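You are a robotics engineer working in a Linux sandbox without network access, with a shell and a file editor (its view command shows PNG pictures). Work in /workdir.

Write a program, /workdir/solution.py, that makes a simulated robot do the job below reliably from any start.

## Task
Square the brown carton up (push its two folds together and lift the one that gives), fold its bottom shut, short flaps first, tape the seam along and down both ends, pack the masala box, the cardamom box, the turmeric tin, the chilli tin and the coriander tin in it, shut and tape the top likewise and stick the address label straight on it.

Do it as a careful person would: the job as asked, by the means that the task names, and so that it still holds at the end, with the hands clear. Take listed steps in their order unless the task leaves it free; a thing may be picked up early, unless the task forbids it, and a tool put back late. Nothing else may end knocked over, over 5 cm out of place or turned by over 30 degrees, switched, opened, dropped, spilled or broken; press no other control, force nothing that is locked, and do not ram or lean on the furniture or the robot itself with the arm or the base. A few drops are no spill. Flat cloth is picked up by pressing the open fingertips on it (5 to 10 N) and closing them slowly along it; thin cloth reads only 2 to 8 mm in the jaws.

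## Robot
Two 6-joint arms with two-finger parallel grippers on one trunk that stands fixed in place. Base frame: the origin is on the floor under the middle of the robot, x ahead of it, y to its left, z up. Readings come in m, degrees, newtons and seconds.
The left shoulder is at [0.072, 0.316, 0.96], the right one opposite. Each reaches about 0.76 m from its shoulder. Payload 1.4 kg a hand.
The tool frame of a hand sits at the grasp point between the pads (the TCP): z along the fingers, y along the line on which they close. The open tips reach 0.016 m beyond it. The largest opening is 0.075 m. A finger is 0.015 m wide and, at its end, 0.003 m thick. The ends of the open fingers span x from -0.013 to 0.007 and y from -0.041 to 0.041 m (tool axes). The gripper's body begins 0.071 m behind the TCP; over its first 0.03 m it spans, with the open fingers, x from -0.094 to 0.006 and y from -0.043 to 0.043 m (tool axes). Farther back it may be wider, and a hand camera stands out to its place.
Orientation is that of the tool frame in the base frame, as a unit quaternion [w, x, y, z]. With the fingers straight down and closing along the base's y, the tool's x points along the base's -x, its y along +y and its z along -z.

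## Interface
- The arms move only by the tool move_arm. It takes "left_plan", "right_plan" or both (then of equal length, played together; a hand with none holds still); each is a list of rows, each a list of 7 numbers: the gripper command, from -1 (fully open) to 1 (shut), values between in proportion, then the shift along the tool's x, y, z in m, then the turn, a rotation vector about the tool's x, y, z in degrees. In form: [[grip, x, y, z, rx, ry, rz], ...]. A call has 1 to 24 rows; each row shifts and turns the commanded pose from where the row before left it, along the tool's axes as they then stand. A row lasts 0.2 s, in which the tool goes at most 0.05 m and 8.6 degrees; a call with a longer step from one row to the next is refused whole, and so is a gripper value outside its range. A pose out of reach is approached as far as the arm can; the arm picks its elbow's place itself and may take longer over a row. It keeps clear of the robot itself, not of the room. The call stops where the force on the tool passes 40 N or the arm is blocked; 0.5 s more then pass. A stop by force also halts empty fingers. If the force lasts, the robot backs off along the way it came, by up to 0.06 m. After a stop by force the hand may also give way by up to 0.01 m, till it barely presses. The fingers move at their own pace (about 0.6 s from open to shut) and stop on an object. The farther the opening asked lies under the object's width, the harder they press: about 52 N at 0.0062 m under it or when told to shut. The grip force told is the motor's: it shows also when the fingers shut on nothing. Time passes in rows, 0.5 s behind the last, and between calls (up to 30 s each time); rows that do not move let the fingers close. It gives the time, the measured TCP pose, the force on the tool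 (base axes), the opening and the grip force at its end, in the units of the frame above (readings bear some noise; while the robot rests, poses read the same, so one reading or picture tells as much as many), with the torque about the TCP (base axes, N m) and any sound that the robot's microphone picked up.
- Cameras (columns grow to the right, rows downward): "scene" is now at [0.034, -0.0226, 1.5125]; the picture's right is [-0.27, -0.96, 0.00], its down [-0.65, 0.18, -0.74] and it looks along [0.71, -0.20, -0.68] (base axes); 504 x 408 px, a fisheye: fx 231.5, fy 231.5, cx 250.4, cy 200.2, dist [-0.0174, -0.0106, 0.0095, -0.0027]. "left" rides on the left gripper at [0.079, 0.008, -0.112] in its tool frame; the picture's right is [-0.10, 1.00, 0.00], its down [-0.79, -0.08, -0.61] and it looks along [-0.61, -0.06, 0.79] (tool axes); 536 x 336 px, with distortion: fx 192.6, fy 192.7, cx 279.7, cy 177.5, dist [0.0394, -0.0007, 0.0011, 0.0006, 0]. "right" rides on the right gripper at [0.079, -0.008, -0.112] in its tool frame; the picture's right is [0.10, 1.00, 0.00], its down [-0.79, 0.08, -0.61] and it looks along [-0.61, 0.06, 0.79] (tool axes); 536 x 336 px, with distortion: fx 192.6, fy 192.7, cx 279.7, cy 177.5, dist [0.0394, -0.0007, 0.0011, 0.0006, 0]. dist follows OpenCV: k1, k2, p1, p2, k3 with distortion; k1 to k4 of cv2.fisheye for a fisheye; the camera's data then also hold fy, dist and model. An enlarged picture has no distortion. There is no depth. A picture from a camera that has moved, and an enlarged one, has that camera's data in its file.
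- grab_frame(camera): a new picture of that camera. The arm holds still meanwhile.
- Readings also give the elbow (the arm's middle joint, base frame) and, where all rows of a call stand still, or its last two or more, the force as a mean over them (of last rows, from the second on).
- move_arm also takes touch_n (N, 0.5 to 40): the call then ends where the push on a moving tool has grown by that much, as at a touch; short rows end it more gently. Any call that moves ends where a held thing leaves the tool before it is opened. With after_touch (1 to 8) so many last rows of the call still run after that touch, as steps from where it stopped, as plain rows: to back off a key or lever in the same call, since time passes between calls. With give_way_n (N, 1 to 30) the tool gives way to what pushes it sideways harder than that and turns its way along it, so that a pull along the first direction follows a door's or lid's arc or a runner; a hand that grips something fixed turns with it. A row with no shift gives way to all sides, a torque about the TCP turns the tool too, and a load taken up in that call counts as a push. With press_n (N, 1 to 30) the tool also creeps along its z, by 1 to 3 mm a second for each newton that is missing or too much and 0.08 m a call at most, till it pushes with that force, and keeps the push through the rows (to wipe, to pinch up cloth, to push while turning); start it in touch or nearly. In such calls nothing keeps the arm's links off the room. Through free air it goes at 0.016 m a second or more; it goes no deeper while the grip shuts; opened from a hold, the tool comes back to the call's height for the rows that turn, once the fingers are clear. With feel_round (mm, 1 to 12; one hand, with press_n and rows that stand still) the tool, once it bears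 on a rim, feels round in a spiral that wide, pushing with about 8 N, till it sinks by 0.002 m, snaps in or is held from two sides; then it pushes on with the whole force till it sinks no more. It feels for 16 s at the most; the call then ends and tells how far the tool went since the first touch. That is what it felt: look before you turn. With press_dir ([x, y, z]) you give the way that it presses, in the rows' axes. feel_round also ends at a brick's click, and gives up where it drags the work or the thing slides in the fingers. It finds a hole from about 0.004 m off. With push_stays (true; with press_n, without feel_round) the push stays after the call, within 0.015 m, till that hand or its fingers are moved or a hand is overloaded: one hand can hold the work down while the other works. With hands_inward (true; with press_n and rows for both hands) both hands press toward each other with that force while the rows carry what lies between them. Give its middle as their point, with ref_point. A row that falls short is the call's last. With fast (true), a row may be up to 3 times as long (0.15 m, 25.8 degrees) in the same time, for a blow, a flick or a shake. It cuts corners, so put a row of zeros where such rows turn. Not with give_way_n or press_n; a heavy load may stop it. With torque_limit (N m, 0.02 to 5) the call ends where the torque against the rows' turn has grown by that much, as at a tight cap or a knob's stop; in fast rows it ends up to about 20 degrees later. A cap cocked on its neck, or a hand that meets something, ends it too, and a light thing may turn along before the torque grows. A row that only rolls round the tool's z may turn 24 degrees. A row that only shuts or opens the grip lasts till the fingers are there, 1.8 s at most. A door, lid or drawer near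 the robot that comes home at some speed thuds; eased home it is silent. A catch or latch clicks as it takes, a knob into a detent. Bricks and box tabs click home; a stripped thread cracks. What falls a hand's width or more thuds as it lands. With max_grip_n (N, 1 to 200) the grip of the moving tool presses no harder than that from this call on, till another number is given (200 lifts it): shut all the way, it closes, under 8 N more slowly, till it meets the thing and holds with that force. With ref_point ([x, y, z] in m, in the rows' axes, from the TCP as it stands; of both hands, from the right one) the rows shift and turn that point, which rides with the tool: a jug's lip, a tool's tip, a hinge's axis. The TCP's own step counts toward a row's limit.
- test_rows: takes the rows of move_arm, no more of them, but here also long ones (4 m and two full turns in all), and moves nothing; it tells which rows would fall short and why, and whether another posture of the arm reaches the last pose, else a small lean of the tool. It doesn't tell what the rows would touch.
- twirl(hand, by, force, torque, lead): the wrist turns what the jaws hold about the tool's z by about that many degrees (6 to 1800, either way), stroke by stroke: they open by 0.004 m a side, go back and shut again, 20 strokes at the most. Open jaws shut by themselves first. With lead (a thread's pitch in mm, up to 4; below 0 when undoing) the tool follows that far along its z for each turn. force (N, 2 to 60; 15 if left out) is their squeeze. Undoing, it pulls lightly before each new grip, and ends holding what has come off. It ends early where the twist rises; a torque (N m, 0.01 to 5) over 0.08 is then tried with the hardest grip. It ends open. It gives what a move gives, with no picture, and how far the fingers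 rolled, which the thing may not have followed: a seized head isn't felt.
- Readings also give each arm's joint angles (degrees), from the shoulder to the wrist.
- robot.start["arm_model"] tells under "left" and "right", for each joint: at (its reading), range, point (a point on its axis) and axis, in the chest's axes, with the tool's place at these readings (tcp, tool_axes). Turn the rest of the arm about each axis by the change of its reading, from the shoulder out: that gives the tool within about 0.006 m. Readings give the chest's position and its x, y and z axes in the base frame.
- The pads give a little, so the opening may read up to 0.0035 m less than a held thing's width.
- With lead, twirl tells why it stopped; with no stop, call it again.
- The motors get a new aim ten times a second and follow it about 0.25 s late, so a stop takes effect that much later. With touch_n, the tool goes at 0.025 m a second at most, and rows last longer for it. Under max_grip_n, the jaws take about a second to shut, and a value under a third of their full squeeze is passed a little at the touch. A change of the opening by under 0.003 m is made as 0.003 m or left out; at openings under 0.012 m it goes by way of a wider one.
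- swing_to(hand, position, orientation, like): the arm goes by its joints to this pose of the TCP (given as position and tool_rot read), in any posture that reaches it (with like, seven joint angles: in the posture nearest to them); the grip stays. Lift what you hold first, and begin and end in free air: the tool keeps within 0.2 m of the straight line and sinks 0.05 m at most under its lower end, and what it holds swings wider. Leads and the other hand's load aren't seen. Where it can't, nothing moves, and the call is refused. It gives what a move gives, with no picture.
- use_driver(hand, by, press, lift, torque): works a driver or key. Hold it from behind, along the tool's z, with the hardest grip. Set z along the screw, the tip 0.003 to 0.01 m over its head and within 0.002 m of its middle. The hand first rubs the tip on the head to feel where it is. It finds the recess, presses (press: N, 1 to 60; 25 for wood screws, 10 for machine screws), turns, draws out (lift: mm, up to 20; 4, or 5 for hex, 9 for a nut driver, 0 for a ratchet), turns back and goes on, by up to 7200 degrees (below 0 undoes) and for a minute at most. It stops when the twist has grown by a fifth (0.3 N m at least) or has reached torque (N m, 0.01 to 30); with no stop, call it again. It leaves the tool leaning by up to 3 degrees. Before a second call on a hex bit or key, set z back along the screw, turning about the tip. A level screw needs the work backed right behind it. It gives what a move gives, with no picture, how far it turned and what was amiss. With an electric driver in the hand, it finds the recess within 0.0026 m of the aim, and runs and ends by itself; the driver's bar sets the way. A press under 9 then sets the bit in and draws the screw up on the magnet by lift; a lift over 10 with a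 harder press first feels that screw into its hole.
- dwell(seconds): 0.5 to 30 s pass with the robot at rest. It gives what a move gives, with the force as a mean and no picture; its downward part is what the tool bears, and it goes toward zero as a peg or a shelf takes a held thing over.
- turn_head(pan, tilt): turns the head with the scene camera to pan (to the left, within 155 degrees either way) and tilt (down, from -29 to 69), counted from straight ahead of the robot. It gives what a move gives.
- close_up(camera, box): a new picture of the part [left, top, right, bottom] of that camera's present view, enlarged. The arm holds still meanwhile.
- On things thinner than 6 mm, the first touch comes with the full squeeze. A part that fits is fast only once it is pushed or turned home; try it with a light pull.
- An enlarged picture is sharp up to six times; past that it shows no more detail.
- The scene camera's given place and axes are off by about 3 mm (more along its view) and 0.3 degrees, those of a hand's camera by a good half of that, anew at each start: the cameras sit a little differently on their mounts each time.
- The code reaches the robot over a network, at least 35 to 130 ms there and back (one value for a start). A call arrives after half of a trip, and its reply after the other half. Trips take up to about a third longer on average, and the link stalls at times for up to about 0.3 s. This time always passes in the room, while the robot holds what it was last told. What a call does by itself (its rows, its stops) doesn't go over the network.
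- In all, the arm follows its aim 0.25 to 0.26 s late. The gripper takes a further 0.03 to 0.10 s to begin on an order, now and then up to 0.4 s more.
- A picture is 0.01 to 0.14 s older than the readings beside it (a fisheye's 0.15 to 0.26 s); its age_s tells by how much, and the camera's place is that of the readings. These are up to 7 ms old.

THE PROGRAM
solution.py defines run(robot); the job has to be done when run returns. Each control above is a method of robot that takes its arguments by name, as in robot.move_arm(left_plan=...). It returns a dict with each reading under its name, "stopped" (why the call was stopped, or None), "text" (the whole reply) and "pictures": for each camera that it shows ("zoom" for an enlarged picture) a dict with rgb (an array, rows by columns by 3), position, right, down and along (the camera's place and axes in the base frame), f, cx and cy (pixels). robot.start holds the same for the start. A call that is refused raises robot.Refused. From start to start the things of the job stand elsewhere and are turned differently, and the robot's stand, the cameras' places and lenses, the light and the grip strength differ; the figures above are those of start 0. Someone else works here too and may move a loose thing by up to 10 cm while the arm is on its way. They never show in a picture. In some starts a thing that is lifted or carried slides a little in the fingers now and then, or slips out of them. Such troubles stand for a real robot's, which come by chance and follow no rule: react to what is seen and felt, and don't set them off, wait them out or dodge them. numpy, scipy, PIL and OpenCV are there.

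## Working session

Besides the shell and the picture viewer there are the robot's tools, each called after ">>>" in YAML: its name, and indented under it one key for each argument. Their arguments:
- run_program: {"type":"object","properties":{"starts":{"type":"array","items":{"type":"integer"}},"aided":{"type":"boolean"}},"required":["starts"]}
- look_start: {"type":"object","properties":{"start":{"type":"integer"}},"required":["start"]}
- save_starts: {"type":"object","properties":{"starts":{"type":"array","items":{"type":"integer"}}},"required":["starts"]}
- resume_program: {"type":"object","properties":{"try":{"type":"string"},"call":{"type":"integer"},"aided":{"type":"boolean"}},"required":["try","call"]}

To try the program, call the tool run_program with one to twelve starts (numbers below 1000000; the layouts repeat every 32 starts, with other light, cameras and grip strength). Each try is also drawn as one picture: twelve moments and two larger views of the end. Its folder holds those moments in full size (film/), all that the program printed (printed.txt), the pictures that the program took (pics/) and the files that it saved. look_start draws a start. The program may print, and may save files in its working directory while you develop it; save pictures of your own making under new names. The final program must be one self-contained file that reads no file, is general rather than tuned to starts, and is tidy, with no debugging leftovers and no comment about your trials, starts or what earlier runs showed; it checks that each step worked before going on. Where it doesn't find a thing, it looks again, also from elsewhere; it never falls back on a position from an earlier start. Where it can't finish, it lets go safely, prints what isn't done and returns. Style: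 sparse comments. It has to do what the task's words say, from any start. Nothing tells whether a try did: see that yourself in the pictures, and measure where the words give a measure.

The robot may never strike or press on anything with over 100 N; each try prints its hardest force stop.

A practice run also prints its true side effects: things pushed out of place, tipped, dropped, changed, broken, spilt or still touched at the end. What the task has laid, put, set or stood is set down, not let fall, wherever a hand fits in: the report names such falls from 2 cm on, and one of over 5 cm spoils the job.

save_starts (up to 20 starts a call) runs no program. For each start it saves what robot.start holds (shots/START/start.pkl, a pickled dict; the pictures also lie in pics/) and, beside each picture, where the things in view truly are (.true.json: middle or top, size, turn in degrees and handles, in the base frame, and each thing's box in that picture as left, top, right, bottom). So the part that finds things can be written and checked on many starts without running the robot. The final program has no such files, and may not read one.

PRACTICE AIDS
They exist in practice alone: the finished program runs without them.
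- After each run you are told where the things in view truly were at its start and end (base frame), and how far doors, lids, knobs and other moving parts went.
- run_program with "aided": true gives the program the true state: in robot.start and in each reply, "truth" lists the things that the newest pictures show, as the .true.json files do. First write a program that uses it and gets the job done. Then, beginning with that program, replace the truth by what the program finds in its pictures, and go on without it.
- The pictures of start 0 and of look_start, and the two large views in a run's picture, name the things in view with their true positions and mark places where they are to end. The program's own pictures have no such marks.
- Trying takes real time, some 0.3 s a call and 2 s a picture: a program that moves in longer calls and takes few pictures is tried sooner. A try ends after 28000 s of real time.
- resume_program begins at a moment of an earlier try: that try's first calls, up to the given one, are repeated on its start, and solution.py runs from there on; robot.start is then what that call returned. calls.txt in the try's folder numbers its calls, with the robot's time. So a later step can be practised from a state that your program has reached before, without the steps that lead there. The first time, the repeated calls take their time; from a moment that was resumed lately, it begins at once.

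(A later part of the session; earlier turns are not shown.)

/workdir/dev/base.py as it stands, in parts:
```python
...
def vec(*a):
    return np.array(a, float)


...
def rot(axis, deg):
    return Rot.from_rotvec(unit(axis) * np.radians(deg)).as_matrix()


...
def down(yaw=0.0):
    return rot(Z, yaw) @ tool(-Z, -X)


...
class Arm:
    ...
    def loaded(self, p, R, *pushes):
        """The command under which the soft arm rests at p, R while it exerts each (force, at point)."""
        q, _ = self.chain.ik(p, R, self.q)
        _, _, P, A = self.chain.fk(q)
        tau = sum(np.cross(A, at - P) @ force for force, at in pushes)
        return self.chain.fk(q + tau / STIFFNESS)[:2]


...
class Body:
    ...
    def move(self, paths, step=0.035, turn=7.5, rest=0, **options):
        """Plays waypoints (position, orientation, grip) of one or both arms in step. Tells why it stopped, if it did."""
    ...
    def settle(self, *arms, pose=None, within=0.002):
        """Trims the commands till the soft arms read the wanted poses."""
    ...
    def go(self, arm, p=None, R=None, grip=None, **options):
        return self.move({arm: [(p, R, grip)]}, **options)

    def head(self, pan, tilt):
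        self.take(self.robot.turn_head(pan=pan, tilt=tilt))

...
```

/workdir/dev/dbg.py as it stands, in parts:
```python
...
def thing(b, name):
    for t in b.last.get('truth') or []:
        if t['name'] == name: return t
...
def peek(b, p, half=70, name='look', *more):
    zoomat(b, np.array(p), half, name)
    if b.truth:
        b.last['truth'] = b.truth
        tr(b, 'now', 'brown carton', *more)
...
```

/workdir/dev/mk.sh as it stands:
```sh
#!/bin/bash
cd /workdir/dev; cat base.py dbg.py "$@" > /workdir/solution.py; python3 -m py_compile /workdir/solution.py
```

View /tmp/m.png

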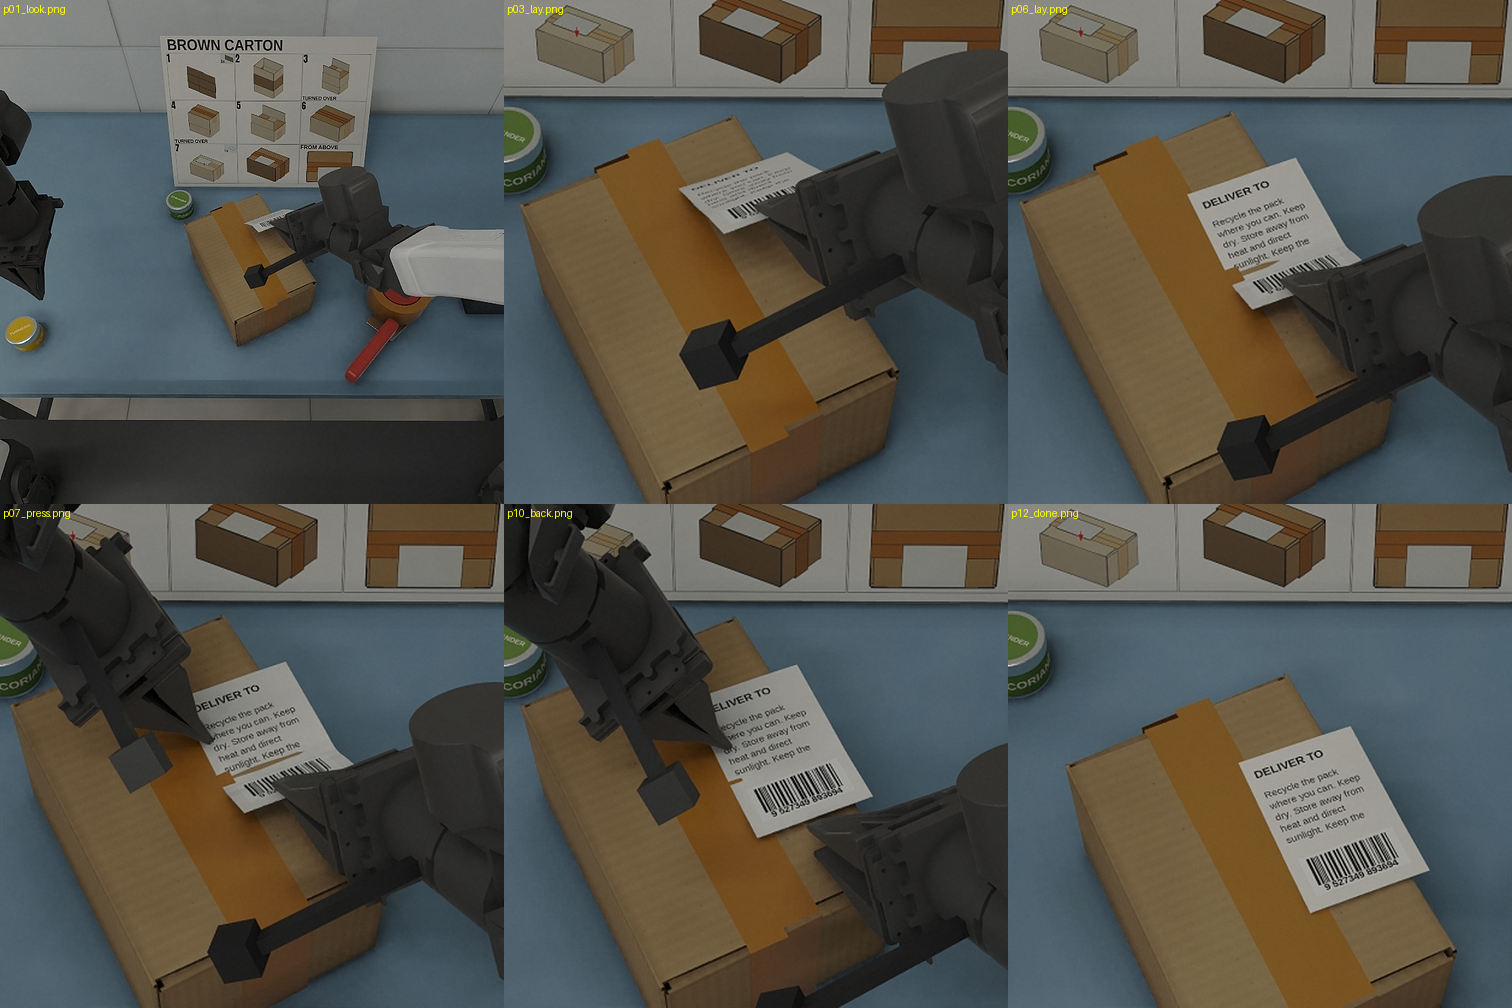

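View /tmp/a.png

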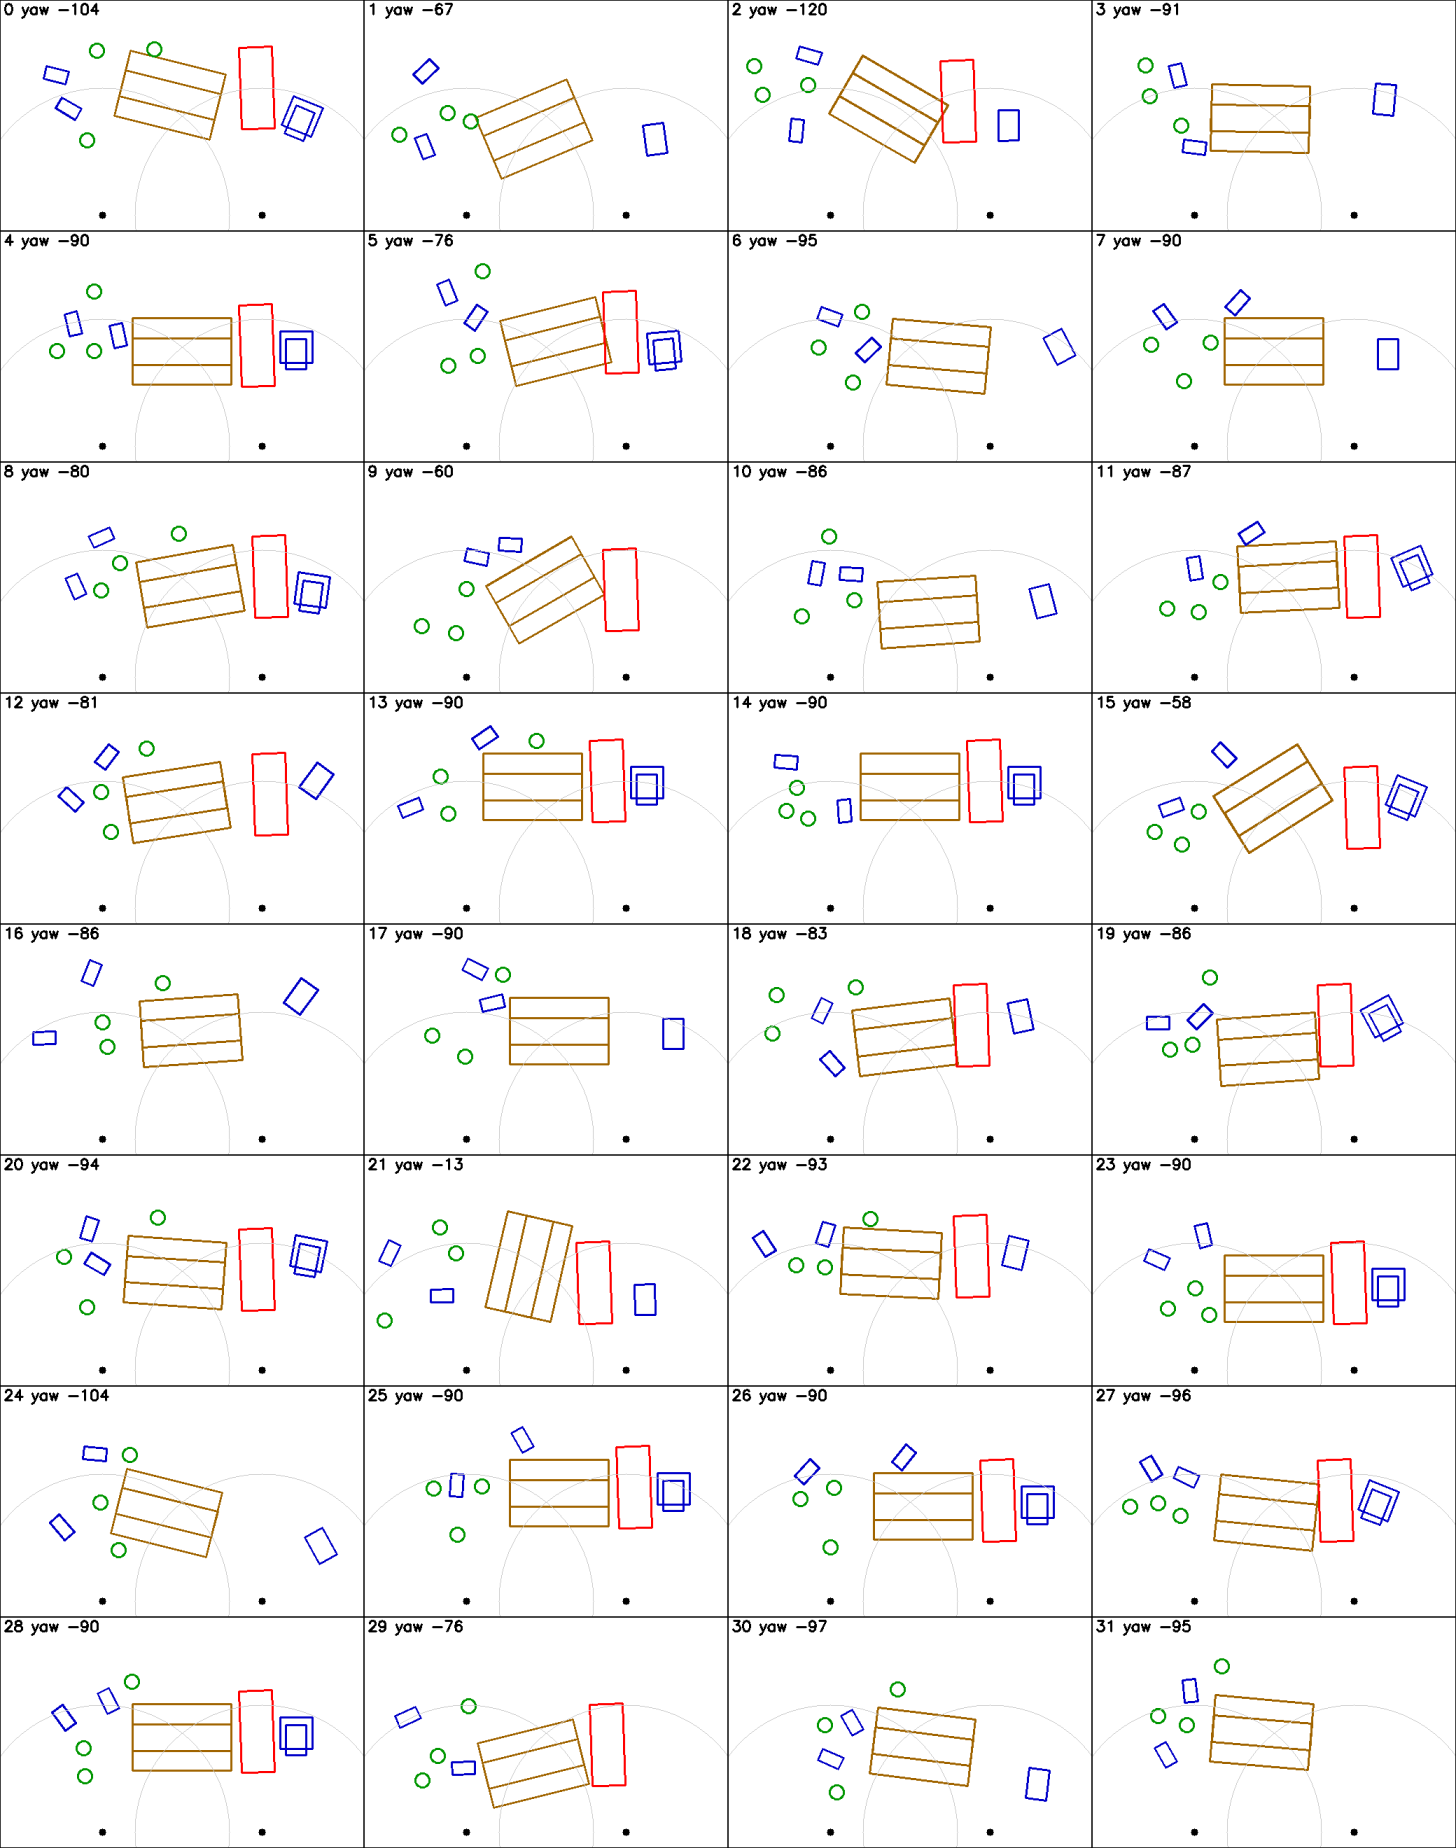

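```bash
cd /workdir; python3 - <<'E'
import json
T={}
for c in ['scene','left','right']:
    for t in json.load(open(f'/workdir/shots/28/pics/000_{c}.true.json'))['things']: T[t['name']]=t
for k,t in T.items(): print({a:b for a,b in t.items() if a not in('box',)})
E
ls runs; for r in runs/01[5-9]* runs/02[0-2]*; do echo == $r; grep -v '^ *$' $r/printed.txt | head -12 | cut -c1-220; done
```

```text
{'name': 'brown carton', 'centre': [0.415, 0.075, 0.742], 'size': [0.22, 0.101, 0.004], 'yaw': -90.0, 'tilt': 0, 'foot_top_z': [0.74, 0.743]}
{'name': 'masala box', 'centre': [0.49, 0.444, 0.758], 'size': [0.085, 0.048, 0.036], 'yaw': -144.0, 'tilt': 0, 'foot_top_z': [0.74, 0.776]}
{'name': 'brown carton inside', 'top': [0.37, 0.075, 0.818], 'size': [0.208, 0.138], 'yaw': -90.0}
{'name': 'cardamom box', 'centre': [0.553, 0.277, 0.758], 'size': [0.085, 0.048, 0.036], 'yaw': 27.0, 'tilt': 0, 'foot_top_z': [0.74, 0.776]}
{'name': 'turmeric tin', 'centre': [0.27, 0.364, 0.76], 'size': [0.054, 0.054, 0.041], 'yaw': -55.0, 'tilt': 0, 'foot_top_z': [0.74, 0.781]}
{'name': 'chilli tin', 'centre': [0.374, 0.37, 0.76], 'size': [0.054, 0.054, 0.041], 'yaw': 18.0, 'tilt': 0, 'foot_top_z': [0.74, 0.781]}
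{'name': 'coriander tin', 'centre': [0.624, 0.187, 0.76], 'size': [0.054, 0.054, 0.041], 'yaw': -115.0, 'tilt': 0, 'foot_top_z': [0.74, 0.781]}
{'name': 'address label', 'centre': [0.405, -0.43, 0.815], 'size': [0.076, 0.114, 0.0], 'yaw': -90.0, 'tilt': 0, 'foot_top_z': [0.814, 0.816]}
{'name': 'label feeder', 'centre': [0.431, -0.43, 0.777], 'size': [0.12, 0.118, 0.075], 'yaw': -90.0, 'tilt': 0, 'foot_top_z': [0.74, 0.815]}
{'name': 'red tape gun', 'centre': [0.438, -0.281, 0.769], 'size': [0.307, 0.125, 0.058], 'yaw': 2.0, 'tilt': 0, 'foot_top_z': [0.74, 0.798], 'handles': [[0.346, -0.302, 0.769]]}
{'name': 'brown carton left bottom flap', 'centre': [0.33, 0.11, 0.748], 'handles': [[0.3, 0.086, 0.749]], 'moves': 'turns', 'axis': [0.0, -1.0, 0.03], 'pivot': [0.368, 0.11, 0.748], 'now': 0.0, 'shut_open': [90.0, 0.0]}
{'name': 'brown carton left wall', 'centre': [0.415, 0.11, 0.748], 'moves': 'turns', 'axis': [-1.0, 0.0, 0.0], 'pivot': [0.415, 0.035, 0.749], 'now': 2.0, 'shut_open': [90.0, 0.0]}
{'name': 'brown carton front bottom flap', 'centre': [0.326, 0.075, 0.742], 'handles': [[0.296, 0.111, 0.742]], 'moves': 'turns', 'axis': [0.0, 1.0, 0.0], 'pivot': [0.364, 0.075, 0.742], 'now': 0.0, 'shut_open': [90.0, 0.0]}
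{'name': 'brown carton left top flap', 'centre': [0.5, 0.11, 0.748], 'handles': [[0.53, 0.11, 0.748]], 'moves': 'turns', 'axis': [0.0, 1.0, -0.03], 'pivot': [0.462, 0.11, 0.748], 'now': 0.0, 'shut_open': [90.0, 0.0]}
{'name': 'brown carton right bottom flap', 'centre': [0.33, -0.11, 0.744], 'handles': [[0.3, -0.086, 0.744]], 'moves': 'turns', 'axis': [0.0, 1.0, -0.03], 'pivot': [0.368, -0.11, 0.744], 'now': -0.0, 'shut_open': [90.0, 0.0]}
{'name': 'brown carton front top flap', 'centre': [0.504, 0.075, 0.742], 'handles': [[0.534, 0.075, 0.742]], 'moves': 'turns', 'axis': [0.0, -1.0, 0.0], 'pivot': [0.466, 0.075, 0.742], 'now': 0.0, 'shut_open': [90.0, 0.0]}
003_start1
004_start4
005_start4
006_start4
007_start4
008_start4
009_start4
010_start4
011_start28
012_start28
013_start28
014_start28
015_start28
016_start28
017_start28
018_start28
019_start28
020_start28
021_start28
022_start28
023_start28
024_start28
025_start28
026_start28
027_start28
028_start28
029_start28
030_start28
031_start28
032_start28
033_start28
034_start28
035_start28
036_start28
037_start28
038_start28
039_start28
040_start28
041_start28
042_start28
043_start28
044_start28
045_start28
046_start28
047_start28
048_start28
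049_start28
050_start28
051_start28
052_start28
053_start28
054_start28
055_start28
056_start28
057_start28
058_start28
059_start28
060_start28
== runs/015_start28
{'name': 'red tape gun', 'centre': [0.438, -0.281, 0.769], 'size': [0.307, 0.125, 0.058], 'yaw': 2.0, 'tilt': 0, 'foot_top_z': [0.74, 0.798], 'handles': [[0.346, -0.302, 0.769]]}
at r t 4.0 p [ 0.3415 -0.3038  0.769 ] e [-4.5 -1.8  5. ] [ 0.1  1.1 -0.2] F [1.  0.1 1.6] gap 0.0601 0.0  
shut r t 5.1 p [ 0.3459 -0.303   0.7666] e [-0.1 -1.   2.6] [ 0.1  0.1 -0.4] F [-0.61 -0.02  3.03] gap 0.0218 57.9  
lift r t 6.3 p [ 0.3415 -0.3029  0.7918] e [-4.5 -0.9 -2.2] [ 0.1  1.1 -0.1] F [ 0.5  0.4 -6.5] gap 0.0218 57.9  
{'name': 'red tape gun', 'centre': [0.434, -0.283, 0.791], 'size': [0.307, 0.125, 0.058], 'yaw': 2.0, 'tilt': 2, 'foot_top_z': [0.757, 0.824], 'handles': [[0.341, -0.303, 0.793]]}
lift r t 8.7 p [ 0.3416 -0.3017  0.9112] e [-4.4  0.3 -2.8] [ 0.1  1.5 -0.1] F [ 0.41 -0.41 -5.93] gap 0.0218 58.1  
{'name': 'red tape gun', 'centre': [0.434, -0.283, 0.909], 'size': [0.307, 0.125, 0.058], 'yaw': 1.0, 'tilt': 2, 'foot_top_z': [0.875, 0.944], 'handles': [[0.341, -0.303, 0.913]]}
   [t=14.0] right hand out of reach, approached as far as the arm can: row 4 (row 4: joint 6 at its end (1 is at the shoulder); short by 0.004 m and 3.0 degrees)
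up r t 14.0 p [ 0.4959 -0.2237  0.9958] e [  45.9  -73.7 -124.2] [-17.2 -29.3  46.8] F [ 4.2  1.  -3.5] gap 0.0218 58.1  
{'name': 'red tape gun', 'centre': [0.456, -0.169, 0.922], 'size': [0.307, 0.125, 0.058], 'yaw': 116.0, 'tilt': 53, 'foot_top_z': [0.785, 1.059], 'handles': [[0.499, -0.228, 0.983]]}
   [t=15.0] right hand out of reach, approached as far as the arm can: row 1 (row 1: joint 6 at its end (1 is at the shoulder); short by 0.021 m and 1.0 degrees)
0 r t 15.0 p [ 0.4989 -0.2316  1.0063] e [  48.9  -81.6 -143.7] [-17.2 -27.6  47.3] F [ 0.7  0.9 -7.2] gap 0.0218 58.0  
== runs/016_start28
{'name': 'red tape gun', 'centre': [0.438, -0.281, 0.769], 'size': [0.307, 0.125, 0.058], 'yaw': 2.0, 'tilt': 0, 'foot_top_z': [0.74, 0.798], 'handles': [[0.346, -0.302, 0.769]]}
{'name': 'red tape gun', 'centre': [0.341, -0.075, 0.78], 'size': [0.307, 0.125, 0.058], 'yaw': 91.0, 'tilt': 2, 'foot_top_z': [0.745, 0.815], 'handles': [[0.36, -0.168, 0.777]]}
regrasp r t 19.6 p [ 0.3579 -0.1246  0.7717] e [-1.7 -2.9 -1.3] [ 0.2 -0.2 -0.2] F [-1.04 -1.16  2.36] gap 0.0221 57.1  
up r t 28.1 p [ 0.4559 -0.0833  1.0147] e [ -2.1   2.4 -19.6] [-2.   3.3 -0.2] F [ 3.94  2.4  -4.38] gap 0.0218 58.2  
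{'name': 'red tape gun', 'centre': [0.455, -0.125, 0.953], 'size': [0.307, 0.125, 0.058], 'yaw': -103.0, 'tilt': 81, 'foot_top_z': [0.785, 1.121], 'handles': [[0.459, -0.074, 1.033]]}
pin l t 31.3 p [0.3416 0.1662 0.7599] e [ -4.7 -10.    7.5] [ 3.6  1.6 -1.3] F [-1.1  0.1  8.1] gap 0.0 45.0  
0.04 r t 33.5 p [ 0.4549 -0.0848  0.9778] e [ -3.1   0.9 -16.5] [-1.8  3.  -0.2] F [-0.38 -0.52 -1.5 ] gap 0.0218 58.4  
0.02 r t 35.2 p [ 0.4579 -0.0852  0.9756] e [-0.1  0.5  1.3] [-0.1 -0.4  0.2] F [-0.5  -0.61  3.99] gap 0.0218 58.0  
0.0 r t 36.8 p [ 0.4605 -0.0855  0.9745] e [ 2.5  0.2 20.2] [ 1.3 -4.1  1. ] F [-1.31 -0.33  8.54] gap 0.0218 58.2  
-0.02 r t 38.4 p [ 0.4623 -0.0838  0.9728] e [ 4.3  1.9 38.5] [ 2.6 -7.5  1.3] F [-1.34 -0.92 13.34] gap 0.0218 57.7  
-0.04 r t 39.9 p [ 0.4637 -0.0804  0.9621] e [ 5.7  5.3 47.8] [ 2.1 -9.3 -0.1] F [ 1.53  1.22 25.76] gap 0.0218 57.7  
['brown carton', 'masala box', 'brown carton inside', 'cardamom box', 'turmeric tin', 'chilli tin', 'coriander tin', 'address label', 'brown carton left bottom flap', 'red tape gun', 'brown carton left wall', 'brown cart
== runs/017_start28
['stopped', 'text', 't', 'left_position', 'left_tool_rot', 'left_contact_force', 'left_mean force', 'left_wrist_torque', 'left_finger_gap', 'left_gripper_force', 'left_joint angles', 'left_elbow', 'right_position', 'righ
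/workdir/runs/017_start28 True ['.link', 'solution.py', 'printed.txt']
0.02 r t 52.1 p [0.431  0.0731 0.974 ] e [ 0.8  1.3 -0.3] [-0.4 -0.9  0.9] F [ 0.76  0.32 -2.89] gap 0.0218 58.4  
0.06 r t 54.1 p [0.4293 0.0721 1.0014] e [ -0.9   0.3 -12.9] [-1.2  1.  -0.7] F [ 0.5  -0.39 -7.13] gap 0.0218 57.8  
0.1 r t 56.1 p [0.43   0.0725 1.0419] e [ -0.2   0.7 -12.4] [-1.2  1.  -0.6] F [ 0.66 -0.06 -7.32] gap 0.0218 58.0  
0.14 r t 58.0 p [0.4302 0.0732 1.082 ] e [ -0.    1.4 -12.3] [-1.1  0.9 -0.4] F [ 0.16 -0.44 -6.97] gap 0.0218 58.5  
== runs/018_start28
fw r t 62.8 p [0.5564 0.0805 1.1178] e [ -1.6  -3.8 -11.5] [-0.5  1.5 -0.3] F [-5.05 -5.71 -6.06] gap 0.0218 58.1  
right r t 68.0 p [ 0.5546 -0.2204  1.1024] e [ -3.4  -4.7 -26.9] [-1.5  4.8  0.9] F [ 4.52  0.65 -2.91] gap 0.0218 58.0  
== runs/019_start28
down l t 5.3 p [0.4142 0.2554 0.752 ] e [-0.8  0.4  1. ] [-0.6  0.3 -0.6] F [-0.7  0.9  2.6] gap 0.0 44.8  
down r t 5.3 p [ 0.4145 -0.1966  0.76  ] e [-0.5  0.4  3. ] [ 0.3 -0.  -0.6] F [-0.6  0.3  3.1] gap 0.0 38.1  
   truth: bbf=0; brown carton [0.414, 0.122, 0.742] yaw -89.0 tilt 0; bw=178; lbf=0; ltf=0; lw=2; rbf=-0; rw=2
15 10 R [ 0.4177 -0.1237  0.7736] [  0.5 -11.2  -3.2] [-1. -1. -1.] L [0.4144 0.2497 0.7548] [ 3.7 10.5  4.2] 2.0 [0.74, 0.749]
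15 13 R [ 0.4176 -0.1221  0.775 ] [  4.4 -13.2  -2.2] [-1. -1. -1.] L [0.4147 0.2499 0.7553] [-2.  11.1  2.6] 2.0 [0.74, 0.75]
15 16 R [ 0.4177 -0.1209  0.7755] [  4.8 -13.8  -2.2] [-1. -1. -1.] L [0.4154 0.2497 0.7552] [-0.9 12.4  2.7] 2.0 [0.74, 0.751]
15 20 R [ 0.4184 -0.1203  0.7756] [  2.3 -16.   -1. ] [-2. -1. -1.] L [0.4152 0.2486 0.7554] [-1.2 16.7  4. ] 2.0 [0.74, 0.751]
15 24 R [ 0.4192 -0.1186  0.776 ] [  3.1 -20.4  -1.4] [-2. -1. -1.] L [0.4153 0.2479 0.7559] [ 1.8 21.   1.9] 2.0 [0.74, 0.751]
15 28 R [ 0.4225 -0.1172  0.7768] [ -3.  -25.6   0.7] [-2. -2. -1.] L [0.4148 0.2472 0.7562] [ 3.1 26.5  2.9] 2.0 [0.74, 0.751]
5 10 R [ 0.4186 -0.1196  0.7727] [  0.7 -11.1  -3.1] [-1. -1. -1.] L [0.415  0.2501 0.7547] [-2.8  7.9  4. ] 2.0 [0.74, 0.749]
5 13 R [ 0.419  -0.1189  0.7738] [  1.8 -12.9  -2.2] [-1. -1. -1.] L [0.4147 0.2495 0.7549] [ 3.  12.   5.1] 2.0 [0.74, 0.75]
5 16 R [ 0.419  -0.1186  0.7737] [  5.1 -12.4  -1.3] [-1. -1. -1.] L [0.4147 0.2488 0.7551] [-1.1 12.9  4.2] 2.0 [0.74, 0.75]
== runs/020_start28
down l t 5.3 p [0.4142 0.2554 0.752 ] e [-0.8  0.4  1. ] [-0.6  0.3 -0.6] F [-0.7  0.9  2.6] gap 0.0 44.8  
down r t 5.3 p [ 0.4145 -0.1966  0.76  ] e [-0.5  0.4  3. ] [ 0.3 -0.  -0.6] F [-0.6  0.3  3.1] gap 0.0 38.1  
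   truth: bbf=0; brown carton [0.414, 0.122, 0.742] yaw -89.0 tilt 0; bw=178; lbf=0; ltf=0; lw=2; rbf=-0; rw=2
5 10 R [-0.1161  0.7772] [-11.8  -2.4] L [0.2546 0.7491] [ 9.2 10.1] 2.0 [0.74, 0.753]
5 13 R [-0.1149  0.7783] [-14.9  -1.1] L [0.2542 0.7495] [11.6  9.7] 2.0 [0.74, 0.754]
5 16 R [-0.1142  0.7789] [-13.1  -1.2] L [0.2537 0.7493] [12.5  8.6] 2.0 [0.74, 0.754]
5 20 R [-0.113   0.7795] [-18.5   1.4] L [0.2527 0.7496] [18.4 11.2] 2.0 [0.74, 0.754]
5 24 R [-0.1106  0.7799] [-20.5   1. ] L [0.2525 0.7498] [17.5  9.9] 8.8 [0.74, 0.744]
15 10 R [-0.119   0.7777] [-11.8  -2.6] L [0.2549 0.749 ] [7.1 8.7] 2.0 [0.743, 0.752]
15 13 R [-0.1183  0.7787] [-13.5  -1.8] L [0.2541 0.749 ] [8.2 9. ] 2.0 [0.743, 0.753]
15 16 R [-0.1176  0.7793] [-17.5  -0.6] L [0.2532 0.7495] [14.9 10.6] 2.0 [0.743, 0.753]
15 20 R [-0.1166  0.7798] [-16.2   0.3] L [0.2524 0.7494] [14.9  9.7] 2.0 [0.743, 0.753]
== runs/021_start28
   truth: bbf=0; brown carton [0.416, 0.08, 0.742] yaw -90.0 tilt 0; bw=178; lbf=0; ltf=0; lw=2; rbf=-0; rw=2
12 R [-0.1594  0.7798] [-12.1  -3.2] L [0.2117 0.7497] [11.5  8.6] 2.0 [0.74, 0.755]
18 R [-0.1571  0.7824] [-16.3   1. ] L [0.2116 0.7499] [16.9 11.9] 2.0 [0.74, 0.757]
22 R [-0.156   0.7827] [-19.3   1.3] L [0.2112 0.75  ] [18.6  9.6] 2.0 [0.74, 0.757]
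26 R [-0.1544  0.7831] [-22.8  -0.7] L [0.2104 0.7502] [21.6 12.2] 2.0 [0.74, 0.757]
30 R [-0.1525  0.7828] [-25.2   0.5] L [0.2093 0.7503] [26.4 13.4] 10.4 [0.74, 0.744]
25 R [-0.1501  0.8133] [-5.7 -0.9] L [0.2143 0.7494] [8.3 8.7] 21.7 [0.74, 0.745]
45 R [-0.1231  0.8556] [-7.5 -0.4] L [0.2144 0.7494] [7.1 7.5] 41.7 [0.74, 0.744]
70 R [-0.0569  0.896 ] [-4.5  0.7] L [0.2144 0.7494] [6.8 8.9] 73.8 [0.74, 0.745]
85 R [-0.0143  0.9048] [-5.8 -0.8] L [0.2144 0.7494] [7.2 8.7] 89.9 [0.742, 0.747]
   truth: brown carton [0.415, 0.095, 0.742] yaw -91.0 tilt 0; bw=148; fbf=0; lbf=-0; ltf=-0; lw=32; rbf=-0; rw=32
   truth: brown carton [0.415, 0.095, 0.742] yaw -91.0 tilt 0; fbf=0; lbf=-0; ltf=-0; lw=32; rbf=-0; rtf=-0; rw=32
== runs/022_start28
   truth: bbf=1; brown carton [0.407, 0.05, 0.742] yaw -90.0 tilt 0; btf=-0; bw=92; fbf=1; lbf=-0; lw=88; rbf=-0; rw=88
grip r t 68.8 p [0.302  0.0313 0.9246] e [ 4.   1.3 27.6] [ 4.7 -0.6  0.4] F [-1.3  -0.77  6.17] gap 0.0026 58.4  
   truth: bbf=-20; brown carton [0.414, 0.055, 0.742] yaw -92.0 tilt 0; btf=0; bw=93; fbf=1; lbf=-0; lw=87; rbf=-0; rw=87
   truth: bbf=-6; brown carton [0.281, 0.049, 0.829] yaw -91.0 tilt 39; btf=0; bw=94; fbf=1; lbf=-0; lw=86; rbf=-0; rw=86
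hang r t 79.0 p [ 0.4155 -0.0473  1.0302] e [-4.5  1.7  5.2] [-1.5 -0.  -1. ] F [-4.37 -4.38 -4.27] gap 0.0026 58.3  
   truth: bbf=-7; brown carton [0.438, 0.066, 0.87] yaw -180.0 tilt 72; btf=0; bw=94; fbf=1; lbf=-0; lw=86; rbf=-0; rw=86
down r t 81.6 p [ 0.4228 -0.054   0.9839] e [ 2.8 -5.   8.9] [ 1.  -1.9  0.6] F [2.73 2.52 5.34] gap 0.0026 58.2  
   truth: bbf=12; brown carton [0.433, 0.075, 0.871] yaw 177.0 tilt 90; btf=0; bw=82; fbf=1; lbf=-0; lw=98; rbf=-0; rw=98
down r t 83.4 p [ 0.4285 -0.0657  0.9844] e [ 8.5 -6.7 12.4] [ 1.5 -3.8  0. ] F [-1.52 -0.39  8.97] gap 0.0026 58.0  
   truth: bbf=-7; brown carton [0.44, 0.086, 0.869] yaw 178.0 tilt 90; btf=-4; bw=83; fbf=1; lbf=-0; lw=97; rbf=-0; rw=97
```

```bash
cd /workdir/dev; cat > e32.py <<'E'
import os
def run(robot):
    b = Body(robot); L, R = b.L, b.R
    start = int(os.getcwd().split('start')[-1]); k = start // 32
    tl, trr = [(25, 8), (33, 8), (40, 8), (48, 8), (33, 0), (33, 14)][k % 6]
    b.head(0, 58); peek(b, vec(0.42, 0, 0.75), 100)
    w = thing(b, 'brown carton'); x, y = w['centre'][:2]
    RL = rot(X, -tl) @ rot(Y, -5) @ down(); RR = rot(X, trr) @ rot(Y, -5) @ down()
    l = vec(x, y + 0.11 + 0.012, 0.74) - 0.015 * RL[:, 2]; r = vec(x, y - 0.26 - 0.014, 0.757)
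    b.move({L: [(l + 0.1 * Z, RL, 1), (l + 0.024 * Z,)], R: [(r + 0.1 * Z, RR, 1), (r + 0.02 * Z,)]})
    b.settle(L, R)
    b.move({L: [L.loaded(l, RL, (-5 * Z, l))], R: [(r,)]}, step=0.005)
    b.go(R, R.cp + 0.022 * Y, step=0.008)
    def ang():
        w = thing(b, 'brown carton left wall') or thing(b, 'brown carton right wall')
        return w and w['now']
    def hold(F): return [L.loaded(l, RL, (-F * Y - (8 + 0.3 * F) * Z, l + 0.015 * RL[:, 2]))]
    tip = R.cp.copy()
    b.move({R: [R.loaded(tip, RR, (6 * Y, tip))], L: hold(6)}, step=0.005, turn=2)
    tip[1] = R.p[1] - R.trim[1]
    for F in (8, 11, 14, 17, 20, 23, 26, 29, 32, 35):
        why = b.move({R: [R.loaded(tip + 0.025 * Z, RR, (F * Y, tip))], L: hold(F)}, step=0.005, turn=2, rest=1)
        if ang() > 5 or why: break
    print('RES', start, tl, trr, F, 'R', R.p[1:], R.force[1:], 'L', L.p[1:], L.force[1:], ang(), thing(b, 'brown carton')['foot_top_z'], why)
E
./mk.sh job.py truthsee.py e32.py
```

```text
(no output)
```

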